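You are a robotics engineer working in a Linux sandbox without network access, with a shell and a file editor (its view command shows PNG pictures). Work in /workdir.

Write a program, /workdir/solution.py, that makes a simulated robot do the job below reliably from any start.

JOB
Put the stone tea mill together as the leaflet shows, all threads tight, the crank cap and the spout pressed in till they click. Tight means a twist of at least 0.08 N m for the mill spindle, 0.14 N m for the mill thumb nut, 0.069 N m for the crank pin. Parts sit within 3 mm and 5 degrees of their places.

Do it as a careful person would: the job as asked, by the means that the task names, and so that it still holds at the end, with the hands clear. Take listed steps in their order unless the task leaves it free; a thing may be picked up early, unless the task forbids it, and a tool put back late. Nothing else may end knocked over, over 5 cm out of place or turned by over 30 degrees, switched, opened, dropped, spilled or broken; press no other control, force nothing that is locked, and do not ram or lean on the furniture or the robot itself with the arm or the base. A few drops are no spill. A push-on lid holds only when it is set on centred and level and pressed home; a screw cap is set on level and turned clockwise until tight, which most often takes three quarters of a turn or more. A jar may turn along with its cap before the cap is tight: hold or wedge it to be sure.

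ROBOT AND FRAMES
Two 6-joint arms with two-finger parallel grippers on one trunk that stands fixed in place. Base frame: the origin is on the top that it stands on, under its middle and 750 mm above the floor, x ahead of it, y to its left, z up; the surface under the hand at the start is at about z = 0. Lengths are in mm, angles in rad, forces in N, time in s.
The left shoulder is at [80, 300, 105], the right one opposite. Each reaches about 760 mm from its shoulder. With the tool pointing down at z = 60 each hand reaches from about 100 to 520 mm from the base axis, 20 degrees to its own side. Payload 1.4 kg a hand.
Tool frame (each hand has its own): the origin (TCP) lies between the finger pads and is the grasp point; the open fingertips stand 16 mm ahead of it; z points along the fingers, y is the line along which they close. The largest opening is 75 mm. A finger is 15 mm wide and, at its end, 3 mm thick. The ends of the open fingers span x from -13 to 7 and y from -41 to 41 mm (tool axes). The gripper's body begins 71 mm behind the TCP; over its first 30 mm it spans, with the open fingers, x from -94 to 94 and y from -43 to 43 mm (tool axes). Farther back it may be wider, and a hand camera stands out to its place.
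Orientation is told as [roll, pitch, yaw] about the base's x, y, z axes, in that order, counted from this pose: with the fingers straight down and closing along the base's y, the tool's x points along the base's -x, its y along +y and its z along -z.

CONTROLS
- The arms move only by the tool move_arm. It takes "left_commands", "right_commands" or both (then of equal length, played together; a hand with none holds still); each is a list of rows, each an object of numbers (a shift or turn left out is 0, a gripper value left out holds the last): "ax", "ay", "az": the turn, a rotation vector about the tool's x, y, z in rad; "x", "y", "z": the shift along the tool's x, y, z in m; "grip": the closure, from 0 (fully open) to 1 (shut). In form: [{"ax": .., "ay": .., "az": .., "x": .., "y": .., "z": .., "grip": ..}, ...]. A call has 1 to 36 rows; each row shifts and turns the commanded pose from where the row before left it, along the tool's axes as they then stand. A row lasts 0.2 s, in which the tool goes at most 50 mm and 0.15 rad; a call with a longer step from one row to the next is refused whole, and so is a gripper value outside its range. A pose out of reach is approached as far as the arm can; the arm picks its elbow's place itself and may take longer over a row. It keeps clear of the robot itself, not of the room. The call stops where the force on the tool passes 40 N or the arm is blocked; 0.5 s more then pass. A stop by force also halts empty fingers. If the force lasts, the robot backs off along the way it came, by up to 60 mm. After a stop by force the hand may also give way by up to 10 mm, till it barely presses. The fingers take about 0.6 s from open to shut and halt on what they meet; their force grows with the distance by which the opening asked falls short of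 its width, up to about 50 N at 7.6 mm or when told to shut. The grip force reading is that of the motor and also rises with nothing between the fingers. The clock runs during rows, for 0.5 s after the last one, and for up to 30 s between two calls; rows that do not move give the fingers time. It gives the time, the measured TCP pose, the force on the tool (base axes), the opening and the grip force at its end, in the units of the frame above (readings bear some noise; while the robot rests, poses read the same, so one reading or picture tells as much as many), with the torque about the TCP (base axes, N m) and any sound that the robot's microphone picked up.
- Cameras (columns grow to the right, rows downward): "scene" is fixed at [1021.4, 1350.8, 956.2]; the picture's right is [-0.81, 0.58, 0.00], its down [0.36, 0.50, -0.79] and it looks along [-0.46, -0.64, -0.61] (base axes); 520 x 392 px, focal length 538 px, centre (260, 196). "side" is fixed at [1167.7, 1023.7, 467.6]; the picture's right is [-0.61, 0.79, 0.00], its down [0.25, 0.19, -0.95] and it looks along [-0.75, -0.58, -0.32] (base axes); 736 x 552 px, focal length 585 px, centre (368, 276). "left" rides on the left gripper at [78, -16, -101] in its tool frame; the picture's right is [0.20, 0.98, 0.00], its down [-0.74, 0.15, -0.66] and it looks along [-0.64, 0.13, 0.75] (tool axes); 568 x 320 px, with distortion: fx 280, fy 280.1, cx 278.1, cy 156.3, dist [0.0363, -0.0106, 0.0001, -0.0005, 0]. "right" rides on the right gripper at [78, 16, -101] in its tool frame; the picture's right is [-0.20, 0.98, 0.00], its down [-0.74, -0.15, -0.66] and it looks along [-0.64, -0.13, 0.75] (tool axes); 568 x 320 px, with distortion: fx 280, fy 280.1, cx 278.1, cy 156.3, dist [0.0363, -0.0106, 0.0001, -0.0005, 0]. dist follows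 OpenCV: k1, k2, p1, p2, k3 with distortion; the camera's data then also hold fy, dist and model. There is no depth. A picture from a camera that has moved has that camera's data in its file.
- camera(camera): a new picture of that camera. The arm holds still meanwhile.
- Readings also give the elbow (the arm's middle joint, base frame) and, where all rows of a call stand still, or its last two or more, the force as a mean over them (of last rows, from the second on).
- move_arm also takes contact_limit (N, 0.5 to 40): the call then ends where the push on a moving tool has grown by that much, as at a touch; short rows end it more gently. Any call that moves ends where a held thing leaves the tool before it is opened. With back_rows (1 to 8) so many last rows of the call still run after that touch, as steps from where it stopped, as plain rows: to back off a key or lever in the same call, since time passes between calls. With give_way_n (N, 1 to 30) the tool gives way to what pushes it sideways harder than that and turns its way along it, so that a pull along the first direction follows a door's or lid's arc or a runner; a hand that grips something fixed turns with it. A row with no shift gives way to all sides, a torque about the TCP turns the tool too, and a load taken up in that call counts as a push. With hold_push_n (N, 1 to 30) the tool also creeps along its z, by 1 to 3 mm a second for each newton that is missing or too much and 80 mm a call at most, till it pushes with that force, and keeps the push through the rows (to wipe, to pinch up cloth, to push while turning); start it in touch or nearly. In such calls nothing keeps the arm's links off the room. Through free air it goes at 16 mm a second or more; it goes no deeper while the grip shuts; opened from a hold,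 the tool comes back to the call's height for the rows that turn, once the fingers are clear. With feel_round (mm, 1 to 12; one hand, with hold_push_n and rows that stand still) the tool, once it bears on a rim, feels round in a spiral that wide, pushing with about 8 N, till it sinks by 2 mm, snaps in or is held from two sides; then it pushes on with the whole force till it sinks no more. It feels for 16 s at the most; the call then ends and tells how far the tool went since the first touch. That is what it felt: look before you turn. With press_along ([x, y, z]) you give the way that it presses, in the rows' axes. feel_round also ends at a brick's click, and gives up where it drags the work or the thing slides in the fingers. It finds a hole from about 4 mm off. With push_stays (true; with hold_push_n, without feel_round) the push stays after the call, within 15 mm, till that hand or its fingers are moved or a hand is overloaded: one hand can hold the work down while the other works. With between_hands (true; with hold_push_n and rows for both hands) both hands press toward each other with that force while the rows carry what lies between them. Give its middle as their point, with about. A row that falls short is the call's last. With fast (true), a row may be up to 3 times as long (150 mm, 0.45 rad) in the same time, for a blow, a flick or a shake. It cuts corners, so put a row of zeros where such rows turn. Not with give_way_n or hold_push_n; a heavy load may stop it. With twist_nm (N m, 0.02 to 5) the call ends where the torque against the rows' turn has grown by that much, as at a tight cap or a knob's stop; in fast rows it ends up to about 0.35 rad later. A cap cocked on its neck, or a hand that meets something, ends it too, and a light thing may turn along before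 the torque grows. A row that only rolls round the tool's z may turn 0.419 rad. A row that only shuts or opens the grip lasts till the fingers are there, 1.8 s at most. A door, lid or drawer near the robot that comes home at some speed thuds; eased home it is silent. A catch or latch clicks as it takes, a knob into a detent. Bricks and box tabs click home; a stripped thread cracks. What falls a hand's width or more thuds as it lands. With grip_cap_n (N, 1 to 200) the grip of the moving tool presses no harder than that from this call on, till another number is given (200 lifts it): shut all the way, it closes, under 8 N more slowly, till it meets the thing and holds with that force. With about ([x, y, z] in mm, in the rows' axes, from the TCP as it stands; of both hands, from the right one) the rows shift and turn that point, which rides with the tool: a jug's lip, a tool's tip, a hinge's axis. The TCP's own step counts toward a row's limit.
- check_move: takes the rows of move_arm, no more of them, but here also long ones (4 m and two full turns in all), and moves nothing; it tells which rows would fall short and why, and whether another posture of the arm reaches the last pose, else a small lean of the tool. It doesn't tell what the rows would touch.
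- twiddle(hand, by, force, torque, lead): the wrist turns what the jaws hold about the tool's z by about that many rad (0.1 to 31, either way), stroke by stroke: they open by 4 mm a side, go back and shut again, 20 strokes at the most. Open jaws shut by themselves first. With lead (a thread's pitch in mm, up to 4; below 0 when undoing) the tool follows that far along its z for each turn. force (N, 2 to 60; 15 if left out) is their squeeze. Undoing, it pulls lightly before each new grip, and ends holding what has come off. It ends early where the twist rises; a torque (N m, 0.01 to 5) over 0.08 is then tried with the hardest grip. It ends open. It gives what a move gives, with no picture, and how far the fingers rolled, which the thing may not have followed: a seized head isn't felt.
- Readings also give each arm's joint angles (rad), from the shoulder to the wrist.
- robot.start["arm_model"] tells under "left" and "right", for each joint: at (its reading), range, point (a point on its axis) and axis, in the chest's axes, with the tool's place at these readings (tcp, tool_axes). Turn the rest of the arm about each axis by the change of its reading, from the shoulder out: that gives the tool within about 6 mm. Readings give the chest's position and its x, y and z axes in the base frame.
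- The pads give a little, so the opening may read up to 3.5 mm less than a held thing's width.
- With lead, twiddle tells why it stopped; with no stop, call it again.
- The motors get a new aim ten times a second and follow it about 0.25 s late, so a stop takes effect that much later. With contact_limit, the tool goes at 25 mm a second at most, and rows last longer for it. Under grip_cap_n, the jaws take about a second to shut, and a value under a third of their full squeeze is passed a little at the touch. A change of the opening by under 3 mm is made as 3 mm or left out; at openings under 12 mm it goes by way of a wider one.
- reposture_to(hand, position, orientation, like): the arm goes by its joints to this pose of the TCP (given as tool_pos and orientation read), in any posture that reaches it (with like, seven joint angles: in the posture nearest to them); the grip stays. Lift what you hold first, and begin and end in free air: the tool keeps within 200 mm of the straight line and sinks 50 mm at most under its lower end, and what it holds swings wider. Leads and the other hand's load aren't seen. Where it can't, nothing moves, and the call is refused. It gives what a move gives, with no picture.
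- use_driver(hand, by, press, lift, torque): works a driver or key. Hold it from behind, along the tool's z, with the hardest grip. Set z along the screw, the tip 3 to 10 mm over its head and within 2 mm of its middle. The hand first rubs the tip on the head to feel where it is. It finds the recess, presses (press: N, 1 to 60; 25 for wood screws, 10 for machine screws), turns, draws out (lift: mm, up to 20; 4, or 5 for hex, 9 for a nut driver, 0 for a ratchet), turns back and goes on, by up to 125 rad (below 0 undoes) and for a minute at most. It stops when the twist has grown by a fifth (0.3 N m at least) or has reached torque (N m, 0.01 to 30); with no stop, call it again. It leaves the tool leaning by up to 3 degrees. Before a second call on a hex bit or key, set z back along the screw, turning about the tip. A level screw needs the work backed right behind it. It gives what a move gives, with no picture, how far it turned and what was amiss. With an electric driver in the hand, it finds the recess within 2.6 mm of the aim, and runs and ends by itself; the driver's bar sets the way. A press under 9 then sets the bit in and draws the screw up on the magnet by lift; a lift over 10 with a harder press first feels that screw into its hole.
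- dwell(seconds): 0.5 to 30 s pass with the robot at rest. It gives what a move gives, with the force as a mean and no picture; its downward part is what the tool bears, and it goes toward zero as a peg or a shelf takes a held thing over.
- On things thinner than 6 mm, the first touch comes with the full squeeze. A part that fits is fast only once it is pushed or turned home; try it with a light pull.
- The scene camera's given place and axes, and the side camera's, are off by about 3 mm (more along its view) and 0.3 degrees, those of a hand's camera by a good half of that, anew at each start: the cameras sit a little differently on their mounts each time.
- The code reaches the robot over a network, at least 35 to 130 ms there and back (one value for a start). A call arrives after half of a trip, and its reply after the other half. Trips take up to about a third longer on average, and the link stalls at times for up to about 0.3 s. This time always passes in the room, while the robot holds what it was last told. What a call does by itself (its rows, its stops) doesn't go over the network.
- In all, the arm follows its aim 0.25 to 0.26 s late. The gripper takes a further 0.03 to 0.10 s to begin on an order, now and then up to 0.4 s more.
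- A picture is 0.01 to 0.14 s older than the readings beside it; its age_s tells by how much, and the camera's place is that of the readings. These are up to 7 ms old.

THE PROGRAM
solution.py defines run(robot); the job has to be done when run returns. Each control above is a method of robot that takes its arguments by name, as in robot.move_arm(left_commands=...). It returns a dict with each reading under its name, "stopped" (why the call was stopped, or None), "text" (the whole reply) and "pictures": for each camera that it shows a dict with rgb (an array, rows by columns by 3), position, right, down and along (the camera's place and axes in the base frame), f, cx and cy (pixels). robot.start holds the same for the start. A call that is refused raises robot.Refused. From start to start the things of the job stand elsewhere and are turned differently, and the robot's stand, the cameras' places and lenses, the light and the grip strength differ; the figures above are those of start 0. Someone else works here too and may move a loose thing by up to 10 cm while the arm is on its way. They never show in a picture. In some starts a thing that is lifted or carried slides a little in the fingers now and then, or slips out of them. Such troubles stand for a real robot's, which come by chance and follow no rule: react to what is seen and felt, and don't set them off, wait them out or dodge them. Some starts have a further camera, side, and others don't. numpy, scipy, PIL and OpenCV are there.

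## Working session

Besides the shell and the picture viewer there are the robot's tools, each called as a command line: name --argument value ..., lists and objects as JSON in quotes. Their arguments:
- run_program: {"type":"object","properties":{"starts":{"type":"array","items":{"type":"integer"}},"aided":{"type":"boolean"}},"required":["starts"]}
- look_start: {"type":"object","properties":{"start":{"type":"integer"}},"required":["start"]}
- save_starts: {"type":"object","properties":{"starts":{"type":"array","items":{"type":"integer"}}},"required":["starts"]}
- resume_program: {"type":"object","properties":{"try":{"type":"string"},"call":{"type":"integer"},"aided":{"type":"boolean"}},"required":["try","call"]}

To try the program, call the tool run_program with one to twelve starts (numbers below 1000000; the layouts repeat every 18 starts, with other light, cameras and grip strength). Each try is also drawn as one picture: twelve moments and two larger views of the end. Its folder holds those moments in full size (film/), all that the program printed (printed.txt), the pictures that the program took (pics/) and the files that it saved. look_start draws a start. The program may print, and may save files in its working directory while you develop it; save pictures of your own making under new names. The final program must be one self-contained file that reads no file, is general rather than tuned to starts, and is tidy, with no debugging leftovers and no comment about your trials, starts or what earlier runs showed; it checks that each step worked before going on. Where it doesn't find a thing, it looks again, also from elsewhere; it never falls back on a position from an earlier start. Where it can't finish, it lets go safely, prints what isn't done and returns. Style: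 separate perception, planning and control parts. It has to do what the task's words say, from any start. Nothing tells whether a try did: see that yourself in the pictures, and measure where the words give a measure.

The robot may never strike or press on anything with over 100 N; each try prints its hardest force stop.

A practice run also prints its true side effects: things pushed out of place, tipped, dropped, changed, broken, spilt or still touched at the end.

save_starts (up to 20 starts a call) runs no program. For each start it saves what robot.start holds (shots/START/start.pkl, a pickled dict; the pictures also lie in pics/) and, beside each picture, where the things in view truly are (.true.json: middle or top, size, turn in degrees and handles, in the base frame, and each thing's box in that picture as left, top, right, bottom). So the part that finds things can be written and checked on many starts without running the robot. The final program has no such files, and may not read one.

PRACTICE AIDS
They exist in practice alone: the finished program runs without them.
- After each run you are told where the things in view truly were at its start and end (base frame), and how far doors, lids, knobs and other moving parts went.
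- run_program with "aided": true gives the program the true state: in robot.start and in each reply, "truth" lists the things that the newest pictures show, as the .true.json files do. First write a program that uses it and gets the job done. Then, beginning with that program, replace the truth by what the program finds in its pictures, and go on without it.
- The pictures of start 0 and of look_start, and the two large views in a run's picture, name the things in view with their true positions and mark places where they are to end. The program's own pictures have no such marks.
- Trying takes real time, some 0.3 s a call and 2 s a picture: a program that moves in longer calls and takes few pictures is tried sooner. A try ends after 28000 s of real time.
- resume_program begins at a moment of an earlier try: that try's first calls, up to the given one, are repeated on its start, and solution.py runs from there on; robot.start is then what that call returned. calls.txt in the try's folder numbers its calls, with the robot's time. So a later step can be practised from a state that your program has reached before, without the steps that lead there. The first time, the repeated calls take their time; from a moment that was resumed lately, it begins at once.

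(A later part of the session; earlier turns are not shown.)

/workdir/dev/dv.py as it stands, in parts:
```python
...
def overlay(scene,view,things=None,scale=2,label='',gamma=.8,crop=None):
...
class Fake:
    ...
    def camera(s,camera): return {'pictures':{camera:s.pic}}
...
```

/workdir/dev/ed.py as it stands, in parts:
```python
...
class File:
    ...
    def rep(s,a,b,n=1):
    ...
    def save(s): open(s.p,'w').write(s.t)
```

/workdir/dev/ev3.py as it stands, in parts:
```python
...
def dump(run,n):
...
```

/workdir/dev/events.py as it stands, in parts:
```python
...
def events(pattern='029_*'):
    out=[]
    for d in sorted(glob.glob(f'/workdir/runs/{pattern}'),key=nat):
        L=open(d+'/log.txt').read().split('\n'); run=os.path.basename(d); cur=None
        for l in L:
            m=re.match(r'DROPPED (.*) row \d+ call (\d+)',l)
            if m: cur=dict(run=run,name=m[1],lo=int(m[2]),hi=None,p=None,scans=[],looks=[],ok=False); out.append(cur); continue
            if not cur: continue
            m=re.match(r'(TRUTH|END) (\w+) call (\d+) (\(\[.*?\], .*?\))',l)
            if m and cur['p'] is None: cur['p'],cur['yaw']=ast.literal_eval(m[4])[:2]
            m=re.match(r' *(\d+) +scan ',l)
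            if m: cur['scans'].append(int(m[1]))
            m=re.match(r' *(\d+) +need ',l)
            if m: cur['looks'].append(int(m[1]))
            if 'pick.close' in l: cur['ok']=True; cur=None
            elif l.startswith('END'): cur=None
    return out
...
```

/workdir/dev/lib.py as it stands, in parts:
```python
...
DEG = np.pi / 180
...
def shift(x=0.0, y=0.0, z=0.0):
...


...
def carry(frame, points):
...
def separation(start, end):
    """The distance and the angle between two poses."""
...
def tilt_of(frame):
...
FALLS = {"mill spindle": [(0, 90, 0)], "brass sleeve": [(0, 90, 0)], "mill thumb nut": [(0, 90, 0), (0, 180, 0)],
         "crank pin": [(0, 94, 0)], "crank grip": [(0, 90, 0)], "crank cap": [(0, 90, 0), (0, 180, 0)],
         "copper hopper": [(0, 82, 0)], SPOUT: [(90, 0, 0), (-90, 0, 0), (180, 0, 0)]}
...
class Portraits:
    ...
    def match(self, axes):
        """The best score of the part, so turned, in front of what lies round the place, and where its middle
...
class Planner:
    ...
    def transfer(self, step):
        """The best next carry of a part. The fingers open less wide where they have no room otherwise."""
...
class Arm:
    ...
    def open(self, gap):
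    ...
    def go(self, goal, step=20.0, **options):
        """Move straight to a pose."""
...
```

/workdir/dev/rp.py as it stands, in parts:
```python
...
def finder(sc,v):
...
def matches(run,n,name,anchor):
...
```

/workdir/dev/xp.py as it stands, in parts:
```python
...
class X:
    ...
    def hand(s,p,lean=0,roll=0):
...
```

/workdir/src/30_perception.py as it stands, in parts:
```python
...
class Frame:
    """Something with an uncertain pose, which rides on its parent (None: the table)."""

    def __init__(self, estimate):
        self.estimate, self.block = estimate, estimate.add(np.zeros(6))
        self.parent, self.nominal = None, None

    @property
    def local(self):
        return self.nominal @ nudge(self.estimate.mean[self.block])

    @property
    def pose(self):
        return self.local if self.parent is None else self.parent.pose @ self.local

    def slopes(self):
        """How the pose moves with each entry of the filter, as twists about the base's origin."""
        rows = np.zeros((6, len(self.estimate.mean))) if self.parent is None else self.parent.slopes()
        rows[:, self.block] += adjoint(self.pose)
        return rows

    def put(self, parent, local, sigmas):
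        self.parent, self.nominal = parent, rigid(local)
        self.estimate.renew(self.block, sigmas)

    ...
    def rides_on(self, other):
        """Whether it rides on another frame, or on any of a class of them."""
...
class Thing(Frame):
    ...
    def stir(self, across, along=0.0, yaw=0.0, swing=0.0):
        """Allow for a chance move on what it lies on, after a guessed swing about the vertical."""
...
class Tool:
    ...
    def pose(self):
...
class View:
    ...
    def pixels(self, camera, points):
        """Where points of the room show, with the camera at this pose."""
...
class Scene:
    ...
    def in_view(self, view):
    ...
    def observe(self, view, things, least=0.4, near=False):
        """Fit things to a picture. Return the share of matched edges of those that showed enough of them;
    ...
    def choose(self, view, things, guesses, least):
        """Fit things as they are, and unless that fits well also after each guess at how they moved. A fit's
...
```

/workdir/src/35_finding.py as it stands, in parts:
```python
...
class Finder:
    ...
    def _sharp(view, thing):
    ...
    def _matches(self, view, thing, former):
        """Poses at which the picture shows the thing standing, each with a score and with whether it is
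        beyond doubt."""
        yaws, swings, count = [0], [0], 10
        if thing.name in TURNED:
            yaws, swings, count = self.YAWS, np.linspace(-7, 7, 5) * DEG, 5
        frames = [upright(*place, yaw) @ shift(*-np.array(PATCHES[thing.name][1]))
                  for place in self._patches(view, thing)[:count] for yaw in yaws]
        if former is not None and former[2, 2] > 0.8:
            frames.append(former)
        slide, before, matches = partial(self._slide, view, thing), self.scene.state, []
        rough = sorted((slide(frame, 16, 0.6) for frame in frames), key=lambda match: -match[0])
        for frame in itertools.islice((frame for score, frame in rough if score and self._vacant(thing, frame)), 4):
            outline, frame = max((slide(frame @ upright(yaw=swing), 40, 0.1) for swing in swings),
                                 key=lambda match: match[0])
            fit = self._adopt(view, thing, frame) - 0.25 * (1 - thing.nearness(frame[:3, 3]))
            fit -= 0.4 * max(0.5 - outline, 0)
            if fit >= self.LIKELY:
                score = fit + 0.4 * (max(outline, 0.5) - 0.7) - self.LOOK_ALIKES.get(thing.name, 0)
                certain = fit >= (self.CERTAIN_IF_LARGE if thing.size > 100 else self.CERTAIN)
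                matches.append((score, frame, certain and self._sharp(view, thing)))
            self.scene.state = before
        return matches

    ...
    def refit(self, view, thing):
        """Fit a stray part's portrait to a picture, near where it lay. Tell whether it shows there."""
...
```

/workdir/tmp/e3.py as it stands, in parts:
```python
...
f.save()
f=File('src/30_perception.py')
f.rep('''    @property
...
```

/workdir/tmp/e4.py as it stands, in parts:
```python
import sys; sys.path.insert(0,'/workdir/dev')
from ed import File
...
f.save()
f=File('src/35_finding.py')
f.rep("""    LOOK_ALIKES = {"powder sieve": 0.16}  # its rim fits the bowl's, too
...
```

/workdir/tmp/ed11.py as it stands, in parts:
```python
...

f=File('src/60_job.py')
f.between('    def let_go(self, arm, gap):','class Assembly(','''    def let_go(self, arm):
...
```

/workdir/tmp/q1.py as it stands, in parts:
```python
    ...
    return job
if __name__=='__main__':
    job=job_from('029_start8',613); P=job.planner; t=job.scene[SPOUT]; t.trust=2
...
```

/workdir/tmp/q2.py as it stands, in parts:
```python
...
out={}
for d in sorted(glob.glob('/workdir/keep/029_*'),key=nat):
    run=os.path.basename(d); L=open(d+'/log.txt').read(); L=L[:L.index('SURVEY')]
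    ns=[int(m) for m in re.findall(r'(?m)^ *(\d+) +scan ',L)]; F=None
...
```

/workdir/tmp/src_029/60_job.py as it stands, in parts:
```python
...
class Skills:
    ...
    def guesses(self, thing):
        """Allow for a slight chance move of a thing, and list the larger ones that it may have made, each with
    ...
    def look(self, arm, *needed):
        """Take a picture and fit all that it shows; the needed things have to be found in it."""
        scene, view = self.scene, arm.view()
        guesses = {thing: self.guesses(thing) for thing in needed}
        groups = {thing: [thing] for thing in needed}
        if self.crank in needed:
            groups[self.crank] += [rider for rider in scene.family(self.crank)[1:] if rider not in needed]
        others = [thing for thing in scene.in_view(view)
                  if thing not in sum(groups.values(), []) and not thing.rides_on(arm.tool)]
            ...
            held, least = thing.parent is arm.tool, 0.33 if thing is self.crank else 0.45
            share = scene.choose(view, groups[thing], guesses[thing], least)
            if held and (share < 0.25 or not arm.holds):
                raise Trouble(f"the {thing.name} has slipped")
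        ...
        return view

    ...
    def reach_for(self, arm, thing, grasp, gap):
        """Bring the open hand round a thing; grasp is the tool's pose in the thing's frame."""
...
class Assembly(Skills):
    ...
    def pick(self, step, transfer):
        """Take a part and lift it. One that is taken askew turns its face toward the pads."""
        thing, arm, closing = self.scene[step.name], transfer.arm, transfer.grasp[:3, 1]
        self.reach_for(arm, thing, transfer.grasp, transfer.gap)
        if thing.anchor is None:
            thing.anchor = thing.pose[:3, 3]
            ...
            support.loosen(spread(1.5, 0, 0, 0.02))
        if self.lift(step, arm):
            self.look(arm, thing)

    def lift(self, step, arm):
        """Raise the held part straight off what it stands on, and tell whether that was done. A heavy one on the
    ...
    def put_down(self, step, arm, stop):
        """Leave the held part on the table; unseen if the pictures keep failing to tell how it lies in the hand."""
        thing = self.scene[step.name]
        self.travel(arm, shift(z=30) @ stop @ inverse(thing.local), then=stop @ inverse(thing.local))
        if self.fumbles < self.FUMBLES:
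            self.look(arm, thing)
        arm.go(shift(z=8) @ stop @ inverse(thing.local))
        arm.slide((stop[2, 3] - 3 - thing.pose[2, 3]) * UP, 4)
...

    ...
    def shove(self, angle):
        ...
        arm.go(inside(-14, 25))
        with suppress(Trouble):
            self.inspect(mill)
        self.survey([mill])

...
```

```bash
cd /workdir && cat > tmp/e5.py <<'E'
import sys; sys.path.insert(0,'/workdir/dev')
from ed import File
f=File('src/35_finding.py')
f.rep("                matches.append((score, frame, certain and self._sharp(view, thing)))\n","                matches.append((score, thing.pose if thing.astray else frame, certain and self._sharp(view, thing)))\n")
f.save()
f=File('src/30_perception.py')
f.rep('''    def put(self, parent, local, sigmas):
        if isinstance(self.parent, Tool):''','''    @property
    def adrift(self):
        """Whether it is astray and lies neither in a hand nor in a place that is made for it."""
        haunts = [host.pose @ local for host, local in self.haunts if host.known and not self.fallen]
        return self.astray and not self.rides_on(Tool) and all(separation(self.pose, one)[0] > 10 for one in haunts)

    def put(self, parent, local, sigmas):
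        if isinstance(self.parent, Tool):''')
f.save()
f=File('src/60_job.py')
f.rep("""            share = scene.choose(view, groups[thing], guesses[thing], least)
""","""            faint = thing.adrift and (thing.fallen or thing.size < 20)
            share = faint and self.finder.refit(view, thing) or scene.choose(view, groups[thing], guesses[thing], least)
            if share < least and thing.adrift and not faint:
                share = self.finder.refit(view, thing)
""")
f.rep('''        """Take a picture and fit all that it shows; the needed things have to be found in it."""''','''        """Take a picture and fit all that it shows; the needed things have to be found in it. The edges of a
        squat or fallen part tell too little of how it lies, so its portrait is tried first."""''')
f.rep("""        thing, arm, closing = self.scene[step.name], transfer.arm, transfer.grasp[:3, 1]
        self.reach_for(arm, thing, transfer.grasp, transfer.gap)
""","""        thing, arm, closing = self.scene[step.name], transfer.arm, transfer.grasp[:3, 1]
        self.reach_for(arm, thing, transfer.grasp, transfer.gap)
""")
f.rep("        if self.lift(step, arm):\n","        if self.lift(step, arm) and transfer.stop is None:\n")
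f.rep('''        """Leave the held part on the table; unseen if the pictures keep failing to tell how it lies in the hand."""''','''        """Leave the held part on the table, even if the picture fails to tell how it lies in the hand."""''')
f.rep("""        if self.fumbles < self.FUMBLES:
            self.look(arm, thing)
        arm.go(shift(z=8)""","""        with suppress(Trouble):
            self.look(arm, thing)
        arm.go(shift(z=8)""")
f.save()
E
python3 tmp/e5.py; ./build.sh; cat > tmp/p14.py <<'E'
import sys; sys.path.insert(0,'/workdir/dev')
from ev3 import *
import ast
def cases():
    out=[]
    for d in sorted(glob.glob('/workdir/keep/029_*'),key=nat):
        run=os.path.basename(d); name=None; on=False
        for l in open(d+'/log.txt'):
            m=re.match(r'DROPPED (.*) row',l)
            if m: name=m[1]; on=name in FALLS
            if l.startswith('END'): on=False
            m=re.match(r' *(\d+) +need (\w+)=(\S+)',l)
            if m and on and os.path.exists(f'{d}/d/{int(m[1]):04d}.pkl'): out.append((run,int(m[1]),name,float(m[3])))
    return out
def job(c):
    run,n,name,share=c; sc,v=dump(run,n); t=sc[name]
    if t.rides_on(Tool) or not t.known: return None
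    if t.anchor is None: t.anchor=t.pose[:3,3]
    if not t.adrift: return None
    F=finder(sc,v); sc.observe(v,[x for x in sc.in_view(v) if x.trust==2 and x is not t],.5)
    st=sc.state; before=t.pose; t.stir(.5,.03,.005); sc.choose(v,[t],[(0.1,partial(t.stir,3.5,.1,.03,0))],.45); edge=t.pose; sc.state=st
    scores=[]; orig=F._portrayed
    def spy(*a):
        r=orig(*a); scores.append(r and round(r[0],2)); return r
    F._portrayed=spy; t0=time.process_time(); ok=F.refit(v,t); dt=time.process_time()-t0
    d=carry(t.pose,t.middle)-carry(edge,t.middle); px=v.pixels(v.camera.pose,carry(t.pose,t.middle))
    im=overlay(sc,v,[t],2,'',crop=None); x,y=(2*px).astype(int); im=cv2.copyMakeBorder(im,130,130,130,130,0)[y:y+260,x:x+260].copy(); cv2.putText(im,f'{run[9:]}@{n} {scores[0]}',(2,14),0,.5,(0,255,255),1)
    return f"{run[9:]}@{n} {name.split()[-1]} d{np.linalg.norm(carry(before,t.middle)-v.camera.pose[:3,3]):.0f} tilt {tilt_of(before)/DEG:.0f}>{tilt_of(t.pose)/DEG:.0f} edge {share} {scores} {'OK' if ok else '--'} diff {d.round(1)} {separation(edge,t.pose)[1]/DEG:.0f}deg cpu{dt:.1f}",im
if __name__=='__main__':
    with Pool(2) as Q: R=[r for r in Q.map(job,cases(),1) if r]
    for r in R: print(r[0])
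    pickle.dump(R,open('/workdir/tmp/p14.pkl','wb'))
E
python3 tmp/p14.py
```

```text
0@138 nut d197 tilt 90>90 edge 0.19 [np.float64(-0.43), None, None, None] -- diff [0. 0. 0.] 0deg cpu0.6
0@309 nut d202 tilt 0>0 edge 0.0 [np.float64(-0.42), np.float64(-0.42), np.float64(-0.43), np.float64(-0.41)] -- diff [0. 0. 0.] 0deg cpu1.2
1@99 pin d198 tilt 94>94 edge 0.4 [np.float64(1.11), np.float64(1.12), np.float64(0.77), np.float64(1.02)] OK diff [ 3.7 -1.1 -0.3] 0deg cpu1.5
1@110 pin d196 tilt 94>94 edge 0.5 [np.float64(1.08), np.float64(1.08), np.float64(0.75), np.float64(-0.21)] OK diff [ 2.3 -3.  -0.1] 0deg cpu1.6
1@112 pin d159 tilt 94>94 edge 0.5 [np.float64(0.96), np.float64(0.96), np.float64(0.67), np.float64(-0.42)] OK diff [-0.6 -1.4 -0.1] 0deg cpu1.6
1@128 pin d176 tilt 0>0 edge 0.81 [np.float64(0.54), np.float64(0.47), None, None] OK diff [-11.5   9.8   0.3] 0deg cpu1.0
1@133 pin d200 tilt 0>0 edge 0.63 [np.float64(0.3), np.float64(0.3), np.float64(0.29), np.float64(0.25)] -- diff [ 0.6 -0.5 -0. ] 0deg cpu1.6
1@135 pin d156 tilt 0>0 edge 0.62 [np.float64(0.13), np.float64(0.14), np.float64(0.27), np.float64(-0.15)] -- diff [-0.2  0.3  0. ] 0deg cpu1.6
1@280 sleeve d198 tilt 90>90 edge 0.25 [None, None, None, None] -- diff [ 0.  0. -0.] 0deg cpu0.3
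1@510 spindle d197 tilt 0>90 edge 0.76 [np.float64(0.06), np.float64(0.0), np.float64(0.42), np.float64(0.63)] OK diff [ 59.4  47.8 -32.8] 98deg cpu1.7
1@512 spindle d154 tilt 0>0 edge 0.79 [np.float64(0.09), np.float64(0.16), np.float64(0.08), np.float64(-0.13)] -- diff [-0.1 -0.   0. ] 0deg cpu1.4
2@64 nut d196 tilt 0>0 edge 0.84 [np.float64(0.58), np.float64(0.58), np.float64(0.49), np.float64(0.5)] OK diff [ 0.9 -0.7 -0.1] 0deg cpu1.1
2@66 nut d157 tilt 0>0 edge 0.79 [np.float64(0.38), np.float64(0.38), np.float64(0.37), np.float64(0.39)] -- diff [0.  0.4 0. ] 0deg cpu1.0
2@86 nut d198 tilt 0>0 edge 0.8 [np.float64(0.6), np.float64(0.59), np.float64(0.51), np.float64(0.48)] OK diff [ 1.6 -0.  -0.4] 0deg cpu1.1
2@88 nut d156 tilt 0>0 edge 0.71 [np.float64(0.4), np.float64(0.36), np.float64(0.26), np.float64(0.4)] OK diff [ 1.5 -0.2 -0.4] 0deg cpu1.1
2@104 nut d195 tilt 0>0 edge 0.76 [np.float64(0.62), np.float64(0.61), np.float64(0.61), np.float64(0.56)] OK diff [ 0.6 -0.4 -0.4] 0deg cpu1.2
2@106 nut d159 tilt 0>0 edge 0.12 [np.float64(-0.54), np.float64(-0.43), np.float64(-0.4), np.float64(-0.45)] -- diff [0. 0. 0.] 0deg cpu1.2
2@124 nut d196 tilt 0>0 edge 0.76 [np.float64(0.65), np.float64(0.65), np.float64(0.21), np.float64(0.42)] OK diff [ 0.5 -0.4 -0.2] 0deg cpu1.2
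2@126 nut d155 tilt 0>0 edge 0.78 [np.float64(0.49), np.float64(0.5), np.float64(0.31), np.float64(0.17)] OK diff [-0.1 -0.3 -0.2] 0deg cpu1.3
2@297 pin d201 tilt 0>0 edge 0.87 [np.float64(0.54), np.float64(0.54), np.float64(0.1), np.float64(-0.03)] OK diff [-0.6 -0.5 -0.3] 0deg cpu1.6
2@299 pin d156 tilt 0>0 edge 0.9 [np.float64(0.26), np.float64(0.26), np.float64(0.09), np.float64(0.14)] -- diff [-0.   0.1 -0.1] 0deg cpu1.8
2@492 hopper d206 tilt 0>0 edge 0.98 [np.float64(0.18), np.float64(0.18), np.float64(-0.44), np.float64(-0.48)] -- diff [-0.3  0.  -0. ] 0deg cpu1.7
2@494 hopper d161 tilt 0>0 edge 1.0 [np.float64(0.23), np.float64(0.22), np.float64(-0.53), np.float64(-0.53)] -- diff [-0.1 -0.1 -0. ] 0deg cpu1.8
3@101 cap d200 tilt 0>90 edge 0.74 [np.float64(0.65), np.float64(0.76), np.float64(0.81), np.float64(0.66)] OK diff [-4.7 -1.5  1.6] 120deg cpu1.0
3@103 cap d162 tilt 0>0 edge 0.86 [np.float64(0.6), np.float64(0.5), np.float64(0.49), np.float64(0.52)] OK diff [ 0.1  0.1 -0.3] 0deg cpu1.1
3@141 spout d188 tilt 0>0 edge 0.84 [np.float64(0.57), np.float64(0.55), np.float64(-0.02), np.float64(0.3)] OK diff [ 0.4 -0.1  0. ] 1deg cpu3.2
3@143 spout d146 tilt 0>0 edge 0.79 [np.float64(0.57), np.float64(0.57), np.float64(0.34), np.float64(0.37)] OK diff [0.3 0.2 0.1] 0deg cpu3.3
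3@358 spout d201 tilt 180>180 edge 0.58 [np.float64(0.09), np.float64(0.39), np.float64(0.22), np.float64(0.21)] -- diff [-0.4 -0.5 -0.3] 0deg cpu3.1
3@360 spout d161 tilt 180>180 edge 0.73 [np.float64(-0.06), np.float64(0.14), np.float64(0.1), np.float64(-0.14)] -- diff [-0.2 -0.2 -0.1] 0deg cpu3.3
3@374 spout d175 tilt 90>90 edge 0.53 [np.float64(0.5), np.float64(0.92), np.float64(0.48), np.float64(0.61)] OK diff [0.1 0.1 0. ] 180deg cpu3.3
3@377 spout d193 tilt 90>90 edge 0.41 [np.float64(0.06), np.float64(0.47), np.float64(0.45), np.float64(0.35)] -- diff [ 0. -0.  0.] 0deg cpu3.2
3@442 spout d200 tilt 180>180 edge 0.3 [np.float64(-0.38), np.float64(-0.14), np.float64(-0.29), np.float64(-0.28)] -- diff [ 0.  0. -0.] 0deg cpu3.3
3@507 spout d190 tilt 90>90 edge 0.21 [None, np.float64(0.31), None, np.float64(0.43)] -- diff [0. 0. 0.] 0deg cpu2.3
3@576 spout d205 tilt 180>180 edge 0.17 [np.float64(-0.46), np.float64(-0.32), np.float64(-0.32), np.float64(-0.34)] -- diff [ 0.  0. -0.] 0deg cpu3.0
4@71 nut d198 tilt 0>0 edge 0.81 [np.float64(0.61), np.float64(0.61), np.float64(0.36), np.float64(0.35)] OK diff [-0.2  1.  -0.1] 0deg cpu1.2
4@73 nut d157 tilt 0>0 edge 0.7 [np.float64(0.41), np.float64(0.33), np.float64(0.37), np.float64(0.32)] OK diff [-0.1  1.5 -0. ] 0deg cpu0.8
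4@99 nut d199 tilt 90>90 edge 0.42 [np.float64(0.21), np.float64(0.18), np.float64(0.39), np.float64(0.18)] -- diff [0. 0. 0.] 0deg cpu1.0
4@109 nut d194 tilt 90>90 edge 0.34 [np.float64(-0.1), np.float64(0.27), np.float64(-0.08), np.float64(-0.06)] -- diff [0. 0. 0.] 0deg cpu0.9
4@175 nut d198 tilt 90>0 edge 0.5 [np.float64(0.25), np.float64(0.64), np.float64(0.32), np.float64(0.26)] OK diff [ 1.6  2.7 -4.6] 125deg cpu0.9
4@177 nut d159 tilt 90>90 edge 0.44 [np.float64(0.17), np.float64(0.27), np.float64(-0.6), np.float64(-0.0)] -- diff [ 0.  0. -0.] 0deg cpu0.9
4@248 nut d195 tilt 90>90 edge 0.51 [np.float64(0.19), np.float64(0.28), np.float64(0.29), np.float64(0.35)] -- diff [-0.9  0.8  0.1] 0deg cpu0.8
4@250 nut d153 tilt 90>90 edge 0.38 [np.float64(0.15), np.float64(0.09), np.float64(0.05), np.float64(0.16)] -- diff [0. 0. 0.] 0deg cpu0.8
4@322 nut d200 tilt 90>0 edge 0.51 [np.float64(0.09), np.float64(0.67), np.float64(0.33), np.float64(0.28)] OK diff [ 0.2  2.2 -4.5] 127deg cpu0.9
4@400 cap d196 tilt 90>90 edge 0.23 [None, None, None, None] -- diff [0. 0. 0.] 0deg cpu0.1
4@553 cap d200 tilt 90>90 edge 0.28 [None, None, None, None] -- diff [0. 0. 0.] 0deg cpu0.1
5@64 nut d201 tilt 0>0 edge 0.87 [np.float64(0.83), np.float64(0.83), np.float64(0.32), np.float64(0.38)] OK diff [-0.3  0.  -0.1] 0deg cpu1.0
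5@66 nut d157 tilt 0>0 edge 0.87 [np.float64(0.55), np.float64(0.54), np.float64(0.04), np.float64(0.16)] OK diff [-0.9 -0.4  0. ] 1deg cpu0.9
5@207 cap d198 tilt 90>64 edge 0.26 [np.float64(0.41), np.float64(0.54), np.float64(0.48), np.float64(0.55)] OK diff [5.9 2.8 2.4] 68deg cpu0.8
5@264 cap d202 tilt 90>90 edge 0.37 [np.float64(0.38), np.float64(0.51), np.float64(0.58), np.float64(0.47)] OK diff [12.7  9.1  0. ] 106deg cpu0.8
5@351 cap d200 tilt 90>90 edge 0.42 [np.float64(0.51), np.float64(0.54), np.float64(0.55), np.float64(0.61)] OK diff [7.2 2.3 0. ] 36deg cpu0.8
5@389 spout d184 tilt 0>0 edge 0.95 [np.float64(0.4), np.float64(0.39), np.float64(0.13), np.float64(0.1)] OK diff [0.9 1.  0.2] 0deg cpu2.4
5@391 spout d146 tilt 0>0 edge 0.85 [np.float64(0.62), np.float64(0.6), np.float64(0.35), np.float64(0.14)] OK diff [-0.1 -1.8  0.4] 0deg cpu2.4
5@427 grip d199 tilt 0>0 edge 0.88 [np.float64(0.75), np.float64(0.75), np.float64(0.13), np.float64(0.13)] OK diff [-0.4 -0.5 -0. ] 0deg cpu1.5
5@429 grip d162 tilt 0>0 edge 0.88 [np.float64(0.67), np.float64(0.66), np.float64(0.06), np.float64(0.06)] OK diff [-0.5 -0.4  0.1] 0deg cpu1.6
5@467 pin d195 tilt 94>94 edge 0.4 [np.float64(1.02), np.float64(1.03), np.float64(0.44), np.float64(1.04)] OK diff [-0.6 -0.2  0. ] 0deg cpu1.4
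5@474 pin d198 tilt 94>94 edge 0.72 [np.float64(0.64), np.float64(0.67), np.float64(0.36), np.float64(0.35)] OK diff [ 0.2  0.2 -0. ] 0deg cpu1.3
5@476 pin d156 tilt 94>94 edge 0.39 [np.float64(0.6), np.float64(0.6), np.float64(0.46), np.float64(0.38)] OK diff [0.  1.1 0.1] 0deg cpu1.3
5@485 pin d198 tilt 94>94 edge 0.76 [np.float64(1.06), np.float64(1.05), np.float64(0.57), np.float64(0.54)] OK diff [ 0.9  0.4 -0.1] 1deg cpu1.2
5@487 pin d157 tilt 94>94 edge 0.3 [np.float64(0.85), np.float64(0.85), np.float64(0.43), np.float64(0.88)] OK diff [-1.5 -0.8  0.5] 0deg cpu1.2
5@495 pin d198 tilt 94>94 edge 0.5 [np.float64(0.36), np.float64(0.38), np.float64(0.45), np.float64(0.44)] -- diff [0.5 0.1 0. ] 0deg cpu1.2
5@497 pin d160 tilt 94>94 edge 0.53 [np.float64(0.5), np.float64(0.48), np.float64(0.54), np.float64(0.55)] OK diff [-0.1  1.5 -0.2] 2deg cpu1.2
5@513 pin d178 tilt 94>94 edge 0.56 [np.float64(0.92), np.float64(0.92), np.float64(0.64), np.float64(0.67)] OK diff [0.4 0.7 0.1] 3deg cpu1.4
5@518 pin d203 tilt 94>94 edge 0.54 [np.float64(0.74), np.float64(0.74), np.float64(0.15), np.float64(-0.14)] OK diff [-2.6 -1.4 -0.1] 0deg cpu1.3
5@520 pin d164 tilt 94>94 edge 0.48 [np.float64(0.6), np.float64(0.6), np.float64(-0.08), np.float64(0.59)] OK diff [ 1.2  1.2 -0. ] 1deg cpu1.5
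5@547 pin d199 tilt 0>0 edge 0.83 [np.float64(0.42), np.float64(0.46), np.float64(-0.06), np.float64(0.17)] OK diff [-0.   0.3 -0.1] 0deg cpu1.2
5@549 pin d159 tilt 0>0 edge 0.82 [np.float64(0.16), np.float64(0.42), np.float64(0.15), np.float64(0.15)] -- diff [ 0.3 -0.  -0.2] 0deg cpu1.3
7@85 nut d198 tilt 0>0 edge 0.86 [np.float64(0.59), np.float64(0.61), np.float64(0.23), np.float64(0.33)] OK diff [ 0.1 -0.8  0.1] 1deg cpu1.1
7@87 nut d162 tilt 0>0 edge 0.82 [np.float64(0.45), np.float64(0.15), np.float64(0.46), np.float64(0.12)] OK diff [-0.  -0.9  0.1] 0deg cpu1.1
7@103 nut d198 tilt 0>0 edge 0.8 [np.float64(0.64), np.float64(0.64), np.float64(0.35), np.float64(0.41)] OK diff [ 0.2 -0.4 -0.2] 1deg cpu1.1
7@105 nut d161 tilt 0>0 edge 0.73 [np.float64(0.42), np.float64(0.42), np.float64(0.32), np.float64(0.28)] OK diff [ 0.4 -0.2 -0.3] 0deg cpu1.0
7@142 cap d199 tilt 0>0 edge 0.93 [None, None, None, None] -- diff [-0.1 -0.  -0. ] 0deg cpu0.4
7@144 cap d159 tilt 0>0 edge 0.91 [None, None, None, None] -- diff [ 0.1  0.1 -0.1] 0deg cpu0.1
7@160 cap d198 tilt 0>0 edge 0.96 [None, None, None, None] -- diff [ 0.2 -0.2  0.1] 0deg cpu0.1
7@162 cap d155 tilt 0>0 edge 0.9 [None, None, None, None] -- diff [-0.1  0.2  0.1] 0deg cpu0.2
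7@210 spout d221 tilt 0>0 edge 0.67 [np.float64(0.24), np.float64(0.57), np.float64(0.24), np.float64(0.11)] OK diff [ 0.6 -1.   0. ] 179deg cpu2.4
7@215 spout d215 tilt 0>0 edge 0.97 [np.float64(0.45), np.float64(0.46), np.float64(0.18), np.float64(0.0)] OK diff [ 1.  -1.2 -0.3] 0deg cpu2.6
7@217 spout d173 tilt 0>0 edge 0.97 [np.float64(0.46), np.float64(0.45), np.float64(0.11), np.float64(0.17)] OK diff [ 0.3 -1.1 -0.3] 0deg cpu2.5
7@388 pin d201 tilt 0>0 edge 0.92 [np.float64(0.56), np.float64(0.56), np.float64(0.2), np.float64(0.04)] OK diff [-0.7 -0.3 -0.2] 0deg cpu1.3
7@390 pin d162 tilt 0>0 edge 0.87 [np.float64(0.43), np.float64(0.43), np.float64(0.06), np.float64(0.21)] OK diff [-0.7 -0.2 -0.3] 0deg cpu1.3
7@468 sleeve d210 tilt 90>90 edge 0.71 [np.float64(0.26), np.float64(0.27), np.float64(0.27), np.float64(0.27)] -- diff [-0.   0.2 -0.1] 0deg cpu1.2
7@470 sleeve d172 tilt 90>90 edge 0.67 [np.float64(-0.11), np.float64(-0.13), np.float64(-0.13), np.float64(-0.34)] -- diff [-0.1 -0.  -0.1] 0deg cpu1.3
7@484 sleeve d183 tilt 90>90 edge 0.81 [np.float64(0.27), np.float64(0.27), np.float64(0.27), np.float64(0.23)] -- diff [-0.6 -1.6 -0.1] 0deg cpu1.4
7@487 sleeve d202 tilt 90>90 edge 0.79 [np.float64(0.23), np.float64(0.23), np.float64(0.23), np.float64(0.22)] -- diff [-0.1 -0.4 -0.1] 0deg cpu1.5
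7@489 sleeve d171 tilt 90>90 edge 0.77 [np.float64(0.21), np.float64(0.48), np.float64(0.48), np.float64(0.16)] -- diff [ 0.2  0.2 -0. ] 0deg cpu1.6
7@504 sleeve d183 tilt 0>0 edge 0.72 [np.float64(0.73), np.float64(0.74), np.float64(-0.47), np.float64(-0.49)] OK diff [0.1 0.4 0.1] 0deg cpu1.5
7@507 sleeve d196 tilt 0>0 edge 0.9 [np.float64(0.5), np.float64(0.51), np.float64(-0.51), np.float64(-0.51)] OK diff [-0.9 -0.2  0.2] 0deg cpu1.6
7@509 sleeve d164 tilt 0>0 edge 0.88 [np.float64(0.48), np.float64(0.47), np.float64(-0.47), np.float64(-0.47)] OK diff [-1.6 -0.1  0.3] 0deg cpu1.6
8@57 nut d198 tilt 0>0 edge 0.81 [np.float64(0.41), np.float64(0.41), np.float64(0.32), np.float64(0.3)] OK diff [ 0.6 -0.4 -0.1] 0deg cpu1.2
8@59 nut d159 tilt 0>0 edge 0.75 [np.float64(0.33), np.float64(0.36), np.float64(0.28), np.float64(0.27)] -- diff [-0.   0.1 -0. ] 0deg cpu1.1
8@76 nut d201 tilt 0>0 edge 0.68 [np.float64(0.49), np.float64(0.45), np.float64(0.49), np.float64(0.39)] OK diff [ 0.7 -0.2 -0.3] 0deg cpu1.1
8@78 nut d160 tilt 0>0 edge 0.72 [np.float64(0.32), np.float64(0.35), np.float64(0.31), np.float64(0.34)] -- diff [ 0.   0.  -0.1] 0deg cpu1.1
8@115 cap d200 tilt 0>0 edge 0.96 [np.float64(0.65), np.float64(0.65), np.float64(0.72), np.float64(0.51)] OK diff [ 0.9  0.1 -0.3] 0deg cpu1.1
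8@117 cap d161 tilt 0>90 edge 0.91 [np.float64(0.46), np.float64(0.46), np.float64(0.45), np.float64(0.58)] OK diff [-4.8 -1.8  1.6] 166deg cpu1.1
8@185 cap d194 tilt 90>90 edge 0.32 [np.float64(0.14), np.float64(0.11), np.float64(0.12), np.float64(0.14)] -- diff [ 0.  0. -0.] 0deg cpu1.0
8@323 spout d184 tilt 0>0 edge 0.77 [np.float64(0.38), np.float64(0.41), np.float64(0.12), np.float64(0.12)] -- diff [-0.3  0.1  0. ] 0deg cpu2.7
8@325 spout d142 tilt 0>0 edge 0.77 [np.float64(0.23), np.float64(0.23), np.float64(0.12), np.float64(-0.06)] -- diff [ 0.   0.2 -0.1] 0deg cpu3.2
8@365 grip d190 tilt 90>90 edge 0.79 [np.float64(0.49), np.float64(0.47), np.float64(0.47), np.float64(0.48)] OK diff [ 1.3  2.  -0.4] 0deg cpu1.6
8@367 grip d154 tilt 90>90 edge 0.71 [np.float64(-0.12), np.float64(-0.14), np.float64(-0.14), np.float64(-0.13)] -- diff [-0.   0.2  0. ] 0deg cpu1.3
8@381 grip d169 tilt 90>90 edge 0.91 [np.float64(0.25), np.float64(0.28), np.float64(0.28), np.float64(0.27)] -- diff [-4.4  3.3  0. ] 0deg cpu1.2
8@386 grip d197 tilt 90>90 edge 0.8 [np.float64(1.06), np.float64(1.06), np.float64(1.06), np.float64(1.06)] OK diff [ 0.4 -0.4 -0. ] 0deg cpu1.6
8@388 grip d153 tilt 90>90 edge 0.82 [np.float64(1.02), np.float64(1.02), np.float64(1.02), np.float64(1.02)] OK diff [ 0.2 -0.4  0. ] 0deg cpu1.3
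8@403 grip d180 tilt 0>0 edge 0.93 [np.float64(0.54), np.float64(0.41), np.float64(-0.06), np.float64(-0.06)] OK diff [-12.9   2.    0.7] 1deg cpu1.7
8@406 grip d200 tilt 0>0 edge 0.95 [np.float64(0.55), np.float64(0.54), np.float64(-0.12), np.float64(-0.12)] OK diff [-2.1 -0.2  0.8] 0deg cpu1.3
8@408 grip d163 tilt 0>0 edge 0.88 [np.float64(0.41), np.float64(0.44), np.float64(-0.13), np.float64(-0.13)] OK diff [-1.8  0.1  0.7] 0deg cpu1.4
8@452 pin d198 tilt 0>0 edge 0.85 [np.float64(0.38), np.float64(0.37), np.float64(-0.06), np.float64(-0.05)] -- diff [ 0.   0.1 -0. ] 0deg cpu1.6
8@454 pin d161 tilt 0>0 edge 0.88 [np.float64(0.26), np.float64(0.26), np.float64(0.05), np.float64(-0.1)] -- diff [ 0.2  0.  -0.1] 0deg cpu1.3
8@492 sleeve d201 tilt 0>0 edge 0.81 [np.float64(0.09), np.float64(0.09), None, None] -- diff [-0.2 -0.1  0.3] 0deg cpu0.8
8@494 sleeve d160 tilt 0>0 edge 0.79 [np.float64(0.22), None, None, None] -- diff [-0.   0.3  0. ] 0deg cpu0.7
8@553 spout d194 tilt 180>180 edge 0.74 [np.float64(0.78), np.float64(0.69), np.float64(0.63), np.float64(0.66)] OK diff [0.8 0.1 0.1] 0deg cpu2.6
8@555 spout d152 tilt 180>180 edge 0.74 [np.float64(0.56), np.float64(0.48), np.float64(0.38), np.float64(0.36)] OK diff [0.4 0.7 0.4] 0deg cpu2.7
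8@570 spout d163 tilt 180>180 edge 0.98 [np.float64(0.61), np.float64(0.6), np.float64(0.57), np.float64(0.13)] OK diff [-0.8  1.7  0.1] 0deg cpu2.6
8@573 spout d200 tilt 180>180 edge 0.93 [np.float64(0.32), np.float64(0.32), np.float64(0.21), np.float64(0.22)] -- diff [ 0.3 -0.4 -0.1] 0deg cpu2.7
8@575 spout d160 tilt 180>180 edge 0.93 [np.float64(0.31), np.float64(0.33), np.float64(0.32), np.float64(0.22)] -- diff [-0.4 -0.1  0. ] 0deg cpu2.8
8@591 spout d173 tilt 90>90 edge 0.74 [np.float64(0.92), np.float64(0.93), np.float64(0.56), np.float64(0.53)] OK diff [ 0.3 -1.3 -0.2] 1deg cpu3.5
8@594 spout d195 tilt 90>90 edge 0.71 [np.float64(0.92), np.float64(0.92), np.float64(0.52), np.float64(0.52)] OK diff [ 0.2 -0.3 -0.1] 1deg cpu3.1
8@596 spout d155 tilt 90>90 edge 0.88 [np.float64(0.85), np.float64(0.87), np.float64(0.49), np.float64(0.59)] OK diff [ 0.6 -0.5 -0.3] 1deg cpu3.2
8@610 spout d175 tilt 0>0 edge 0.8 [np.float64(0.08), np.float64(0.11), np.float64(-0.22), np.float64(-0.26)] -- diff [ 1.  -1.1 -0. ] 2deg cpu3.6
9@137 hopper d213 tilt 82>82 edge 0.86 [np.float64(0.17), np.float64(0.15), np.float64(-0.2), np.float64(-0.28)] -- diff [ 0.3 -0.1 -0.1] 0deg cpu1.4
9@139 hopper d179 tilt 82>82 edge 0.92 [np.float64(0.36), np.float64(0.34), np.float64(-0.03), np.float64(-0.28)] -- diff [ 0.3  0.1 -0.1] 0deg cpu1.4
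9@155 hopper d194 tilt 0>0 edge 0.99 [np.float64(0.12), np.float64(0.14), np.float64(-0.3), np.float64(-0.35)] -- diff [-1.1 -0.8 -0.3] 0deg cpu1.7
9@158 hopper d209 tilt 0>0 edge 0.98 [np.float64(0.19), np.float64(0.18), np.float64(-0.27), np.float64(-0.28)] -- diff [-1.   1.2 -0.3] 0deg cpu1.4
9@160 hopper d170 tilt 0>0 edge 0.91 [np.float64(0.18), np.float64(0.18), np.float64(-0.3), np.float64(-0.41)] -- diff [-0.1  0.2  0. ] 0deg cpu1.8
9@477 spout d201 tilt 180>180 edge 0.53 [np.float64(0.14), np.float64(0.41), np.float64(0.21), np.float64(0.41)] -- diff [-0.1 -0.4  0.1] 0deg cpu3.8
9@481 spout d191 tilt 180>180 edge 0.81 [np.float64(-0.02), np.float64(0.08), np.float64(0.08), np.float64(0.34)] -- diff [ 0.3  0.1 -0.1] 0deg cpu3.5
9@483 spout d152 tilt 180>180 edge 0.81 [np.float64(-0.1), np.float64(-0.31), np.float64(-0.11), np.float64(0.05)] -- diff [ 0.  -0.2  0. ] 0deg cpu3.5
9@511 spout d205 tilt 180>180 edge 0.41 [np.float64(-0.19), np.float64(0.3), np.float64(0.0), np.float64(0.25)] -- diff [-0.5 -2.   0.2] 0deg cpu2.8
9@526 spout d214 tilt 0>0 edge 0.97 [np.float64(0.45), np.float64(0.28), np.float64(0.42), np.float64(0.19)] OK diff [ 0.2 -0.1 -0. ] 0deg cpu3.1
9@528 spout d177 tilt 0>0 edge 0.88 [np.float64(0.39), np.float64(0.41), np.float64(0.2), np.float64(-0.15)] -- diff [-0.  -0.1 -0. ] 0deg cpu2.7
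11@109 spout d185 tilt 0>0 edge 0.78 [np.float64(0.26), np.float64(0.2), np.float64(-0.02), np.float64(-0.19)] -- diff [-0.1 -0.2  0. ] 0deg cpu3.0
11@111 spout d145 tilt 0>0 edge 0.79 [np.float64(0.13), np.float64(0.14), np.float64(-0.11), np.float64(-0.24)] -- diff [ 0.2 -0.1 -0. ] 0deg cpu2.9
11@156 spindle d196 tilt 0>0 edge 0.83 [np.float64(-0.03), np.float64(0.44), np.float64(0.49), np.float64(-0.03)] -- diff [ 0.3 -0.1  0. ] 0deg cpu1.3
11@158 spindle d158 tilt 0>0 edge 0.86 [np.float64(-0.05), np.float64(-0.11), np.float64(0.03), np.float64(-0.14)] -- diff [-0.1 -0.   0. ] 0deg cpu1.5
11@196 hopper d201 tilt 82>82 edge 0.8 [np.float64(0.23), np.float64(0.23), np.float64(0.22), np.float64(0.2)] -- diff [0.3 0.  0.1] 0deg cpu1.7
11@198 hopper d158 tilt 82>82 edge 0.97 [np.float64(-0.1), np.float64(-0.11), np.float64(-0.12), np.float64(-0.21)] -- diff [ 0.2 -0.2  0.1] 0deg cpu1.3
11@211 hopper d196 tilt 82>82 edge 0.81 [np.float64(0.22), np.float64(0.22), np.float64(0.23), np.float64(0.17)] -- diff [0.2 0.3 0. ] 0deg cpu1.4
11@213 hopper d160 tilt 82>82 edge 0.98 [np.float64(-0.01), np.float64(0.01), np.float64(-0.01), np.float64(-0.34)] -- diff [-0.2  0.1  0.1] 0deg cpu1.5
11@227 hopper d199 tilt 82>82 edge 0.77 [np.float64(0.05), np.float64(0.09), np.float64(0.05), np.float64(0.1)] -- diff [ 0.3 -0.  -0. ] 1deg cpu1.3
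11@229 hopper d159 tilt 82>82 edge 0.86 [np.float64(-0.1), np.float64(-0.21), np.float64(-0.25), np.float64(-0.21)] -- diff [0.1 0.1 0.1] 0deg cpu1.7
11@246 hopper d197 tilt 82>82 edge 1.0 [np.float64(0.23), np.float64(0.23), np.float64(0.22), np.float64(0.24)] -- diff [0.3 0.4 0. ] 0deg cpu1.3
11@248 hopper d159 tilt 82>82 edge 1.0 [np.float64(0.09), np.float64(0.08), np.float64(0.09), np.float64(0.1)] -- diff [ 0.  -0.4  0.1] 0deg cpu1.6
11@266 hopper d197 tilt 82>82 edge 0.62 [np.float64(0.16), np.float64(0.16), np.float64(0.15), np.float64(-0.05)] -- diff [ 0.6  0.1 -0.2] 1deg cpu1.7
11@268 hopper d159 tilt 82>82 edge 0.63 [np.float64(0.2), np.float64(0.18), np.float64(0.17), np.float64(-0.1)] -- diff [ 0.1 -0.2 -0.1] 0deg cpu1.5
11@281 hopper d177 tilt 82>82 edge 0.67 [np.float64(0.3), np.float64(0.3), np.float64(0.28), np.float64(-0.24)] -- diff [ 0.6 -0.7 -0.3] 1deg cpu1.7
11@286 hopper d201 tilt 82>82 edge 0.66 [np.float64(0.53), np.float64(0.54), np.float64(0.54), np.float64(0.1)] OK diff [ 1.1  0.3 -0.3] 1deg cpu1.3
11@288 hopper d163 tilt 82>82 edge 0.7 [np.float64(0.69), np.float64(0.7), np.float64(0.69), np.float64(0.25)] OK diff [ 0.6  0.9 -0.3] 0deg cpu1.3
11@303 hopper d180 tilt 0>0 edge 0.95 [np.float64(0.09), np.float64(0.09), np.float64(-0.2), np.float64(-0.36)] -- diff [ 0.1 -1.5  0.1] 0deg cpu1.6
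11@308 hopper d207 tilt 0>0 edge 0.98 [np.float64(0.2), np.float64(0.21), np.float64(-0.64), np.float64(-0.57)] -- diff [-0.4 -0.2 -0. ] 0deg cpu1.4
11@310 hopper d166 tilt 0>0 edge 0.96 [np.float64(0.17), np.float64(0.17), np.float64(-0.38), np.float64(-0.33)] -- diff [ 0.1  0.1 -0. ] 0deg cpu1.7
11@412 nut d199 tilt 0>0 edge 0.67 [np.float64(0.59), np.float64(0.59), np.float64(0.29), np.float64(0.34)] OK diff [ 0.4 -0.8 -0.2] 0deg cpu1.1
11@414 nut d161 tilt 0>0 edge 0.73 [np.float64(0.5), np.float64(0.5), np.float64(0.31), np.float64(0.32)] OK diff [ 0.2 -0.9 -0.2] 0deg cpu1.1
11@450 cap d201 tilt 0>0 edge 0.9 [np.float64(0.87), np.float64(0.81), np.float64(0.8), np.float64(0.87)] OK diff [ 0.3 -1.9 -0. ] 1deg cpu1.0
11@452 cap d161 tilt 0>0 edge 0.95 [np.float64(0.7), np.float64(0.62), np.float64(0.44), np.float64(0.69)] OK diff [ 0.2 -1.8  0.1] 0deg cpu1.1
12@153 cap d200 tilt 0>0 edge 0.96 [np.float64(0.82), np.float64(0.79), np.float64(0.72), np.float64(0.76)] OK diff [ 0.7 -0.  -0.3] 0deg cpu1.0
12@155 cap d162 tilt 0>0 edge 0.96 [np.float64(0.71), np.float64(0.66), np.float64(0.66), np.float64(0.59)] OK diff [ 0.4  0.2 -0.2] 0deg cpu1.0
12@195 cap d200 tilt 90>90 edge 0.25 [np.float64(-0.33), np.float64(-0.24), np.float64(-0.26), np.float64(0.03)] -- diff [ 0. -0.  0.] 0deg cpu1.1
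12@217 cap d197 tilt 90>90 edge 0.23 [None, None, np.float64(-0.23), np.float64(-0.25)] -- diff [ 0.  0. -0.] 0deg cpu0.6
12@244 cap d198 tilt 90>90 edge 0.29 [None, np.float64(-0.08), np.float64(-0.13), np.float64(-0.1)] -- diff [0. 0. 0.] 0deg cpu0.8
12@263 cap d195 tilt 90>90 edge 0.13 [np.float64(-0.06), np.float64(0.04), np.float64(0.08), np.float64(0.06)] -- diff [0. 0. 0.] 0deg cpu0.8
12@283 cap d197 tilt 90>90 edge 0.26 [np.float64(-0.13), None, np.float64(-0.21), None] -- diff [0. 0. 0.] 0deg cpu0.6
12@334 spout d199 tilt 180>180 edge 0.48 [np.float64(-0.33), np.float64(0.21), np.float64(-0.1), np.float64(-0.16)] -- diff [ 0.   0.5 -0.2] 0deg cpu2.4
12@336 spout d157 tilt 180>180 edge 0.61 [np.float64(-0.1), np.float64(0.14), np.float64(0.2), np.float64(-0.07)] -- diff [ 0.1  0.4 -0. ] 0deg cpu3.1
12@350 spout d176 tilt 0>0 edge 0.69 [np.float64(0.27), np.float64(0.1), np.float64(-0.01), np.float64(-0.13)] -- diff [-0.4 -0.1 -0.1] 0deg cpu3.5
12@352 spout d137 tilt 0>0 edge 0.87 [np.float64(0.57), np.float64(0.22), np.float64(0.08), np.float64(0.56)] OK diff [-0.6 -0.3 -0. ] 0deg cpu2.7
12@430 pin d209 tilt 94>94 edge 0.36 [np.float64(0.64), np.float64(0.56), np.float64(0.65), np.float64(0.42)] OK diff [-2.1  0.8 -0.3] 2deg cpu1.9
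12@442 pin d200 tilt 94>94 edge 0.36 [np.float64(0.53), np.float64(0.51), np.float64(0.38), np.float64(0.27)] OK diff [ 4.7 -0.5 -0.3] 10deg cpu1.8
12@451 pin d202 tilt 94>94 edge 0.28 [np.float64(0.8), np.float64(0.64), np.float64(0.64), np.float64(0.63)] OK diff [ 1.8  2.4 -0.1] 2deg cpu1.7
12@460 pin d191 tilt 94>94 edge 0.38 [np.float64(0.86), np.float64(0.86), np.float64(0.55), np.float64(0.56)] OK diff [-2.9 -2.8 -0.3] 8deg cpu1.9
12@470 pin d201 tilt 94>94 edge 0.31 [np.float64(0.41), np.float64(0.37), np.float64(0.41), np.float64(0.35)] OK diff [ 6.3  4.1 -0.3] 16deg cpu1.8
13@75 grip d197 tilt 90>90 edge 0.79 [np.float64(0.66), np.float64(0.66), np.float64(0.66), np.float64(0.67)] OK diff [ 0.9 -0.3 -0.2] 0deg cpu1.7
13@77 grip d161 tilt 90>90 edge 0.77 [np.float64(0.45), np.float64(0.45), np.float64(0.45), np.float64(0.45)] OK diff [ 1.6 -0.4 -0.3] 2deg cpu1.4
13@91 grip d176 tilt 90>90 edge 0.76 [np.float64(0.59), np.float64(0.6), np.float64(0.6), np.float64(0.61)] OK diff [1.6 0.1 0. ] 0deg cpu1.4
13@94 grip d195 tilt 90>90 edge 0.95 [np.float64(1.0), np.float64(1.0), np.float64(1.0), np.float64(1.01)] OK diff [ 0.4 -0.1  0. ] 0deg cpu1.6
13@96 grip d158 tilt 90>90 edge 0.96 [np.float64(0.99), np.float64(0.99), np.float64(0.99), np.float64(1.0)] OK diff [ 0.2 -0.3  0.1] 0deg cpu1.3
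13@112 grip d180 tilt 0>0 edge 0.0 [np.float64(-0.44), np.float64(-0.47), np.float64(-0.47), np.float64(-0.42)] -- diff [0. 0. 0.] 0deg cpu1.4
13@120 grip d191 tilt 90>90 edge 0.93 [np.float64(0.8), np.float64(0.8), np.float64(0.8), np.float64(0.8)] OK diff [0.5 0.  0.1] 0deg cpu1.3
13@122 grip d147 tilt 90>90 edge 0.93 [np.float64(0.74), np.float64(0.75), np.float64(0.75), np.float64(0.76)] OK diff [ 0.6 -0.2  0.1] 0deg cpu1.3
13@136 grip d161 tilt 90>90 edge 0.96 [np.float64(0.74), np.float64(0.74), np.float64(0.74), np.float64(0.75)] OK diff [ 0.7  0.  -0. ] 1deg cpu1.3
13@139 grip d197 tilt 90>90 edge 0.91 [np.float64(0.98), np.float64(0.98), np.float64(0.98), np.float64(0.97)] OK diff [ 0.4  0.1 -0. ] 0deg cpu1.3
13@141 grip d159 tilt 90>90 edge 0.83 [np.float64(0.95), np.float64(0.95), np.float64(0.95), np.float64(0.95)] OK diff [ 0.3 -0.2  0.1] 0deg cpu1.3
13@155 grip d175 tilt 0>66 edge 0.0 [np.float64(-0.49), np.float64(0.61), np.float64(0.61), np.float64(0.67)] OK diff [16.2 20.7 -2.4] 94deg cpu1.3
13@163 grip d206 tilt 90>124 edge 0.34 [np.float64(0.78), np.float64(0.57), np.float64(0.57), np.float64(0.82)] OK diff [-14.8  -0.9  10.2] 35deg cpu1.5
13@173 grip d205 tilt 90>122 edge 0.48 [np.float64(0.96), np.float64(0.9), np.float64(0.9), np.float64(0.9)] OK diff [-9.9  4.8  9.9] 37deg cpu1.4
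13@175 grip d168 tilt 90>130 edge 0.45 [np.float64(0.22), np.float64(0.58), np.float64(0.58), np.float64(0.58)] OK diff [-19.5   7.2  11.4] 43deg cpu1.4
13@182 grip d199 tilt 90>122 edge 0.35 [np.float64(0.33), np.float64(0.57), np.float64(0.57), np.float64(0.66)] OK diff [0.9 6.1 9.7] 180deg cpu1.6
13@232 grip d206 tilt 90>122 edge 0.38 [np.float64(0.95), np.float64(0.92), np.float64(0.92), np.float64(0.87)] OK diff [-10.4   5.2   9.8] 38deg cpu1.4
13@270 pin d200 tilt 0>0 edge 0.86 [np.float64(0.29), np.float64(0.27), np.float64(0.07), np.float64(0.0)] -- diff [ 0.2 -0.3  0. ] 0deg cpu1.7
13@272 pin d165 tilt 0>0 edge 0.91 [np.float64(0.17), np.float64(0.17), np.float64(0.11), np.float64(-0.04)] -- diff [ 0. -0. -0.] 0deg cpu1.6
13@507 spout d187 tilt 0>0 edge 0.78 [np.float64(0.36), np.float64(0.39), np.float64(-0.0), np.float64(-0.09)] -- diff [0.5 0.1 0.2] 1deg cpu3.0
13@509 spout d147 tilt 0>0 edge 0.74 [np.float64(0.18), np.float64(0.22), np.float64(-0.03), np.float64(-0.08)] -- diff [0.  0.3 0.1] 0deg cpu3.5
```

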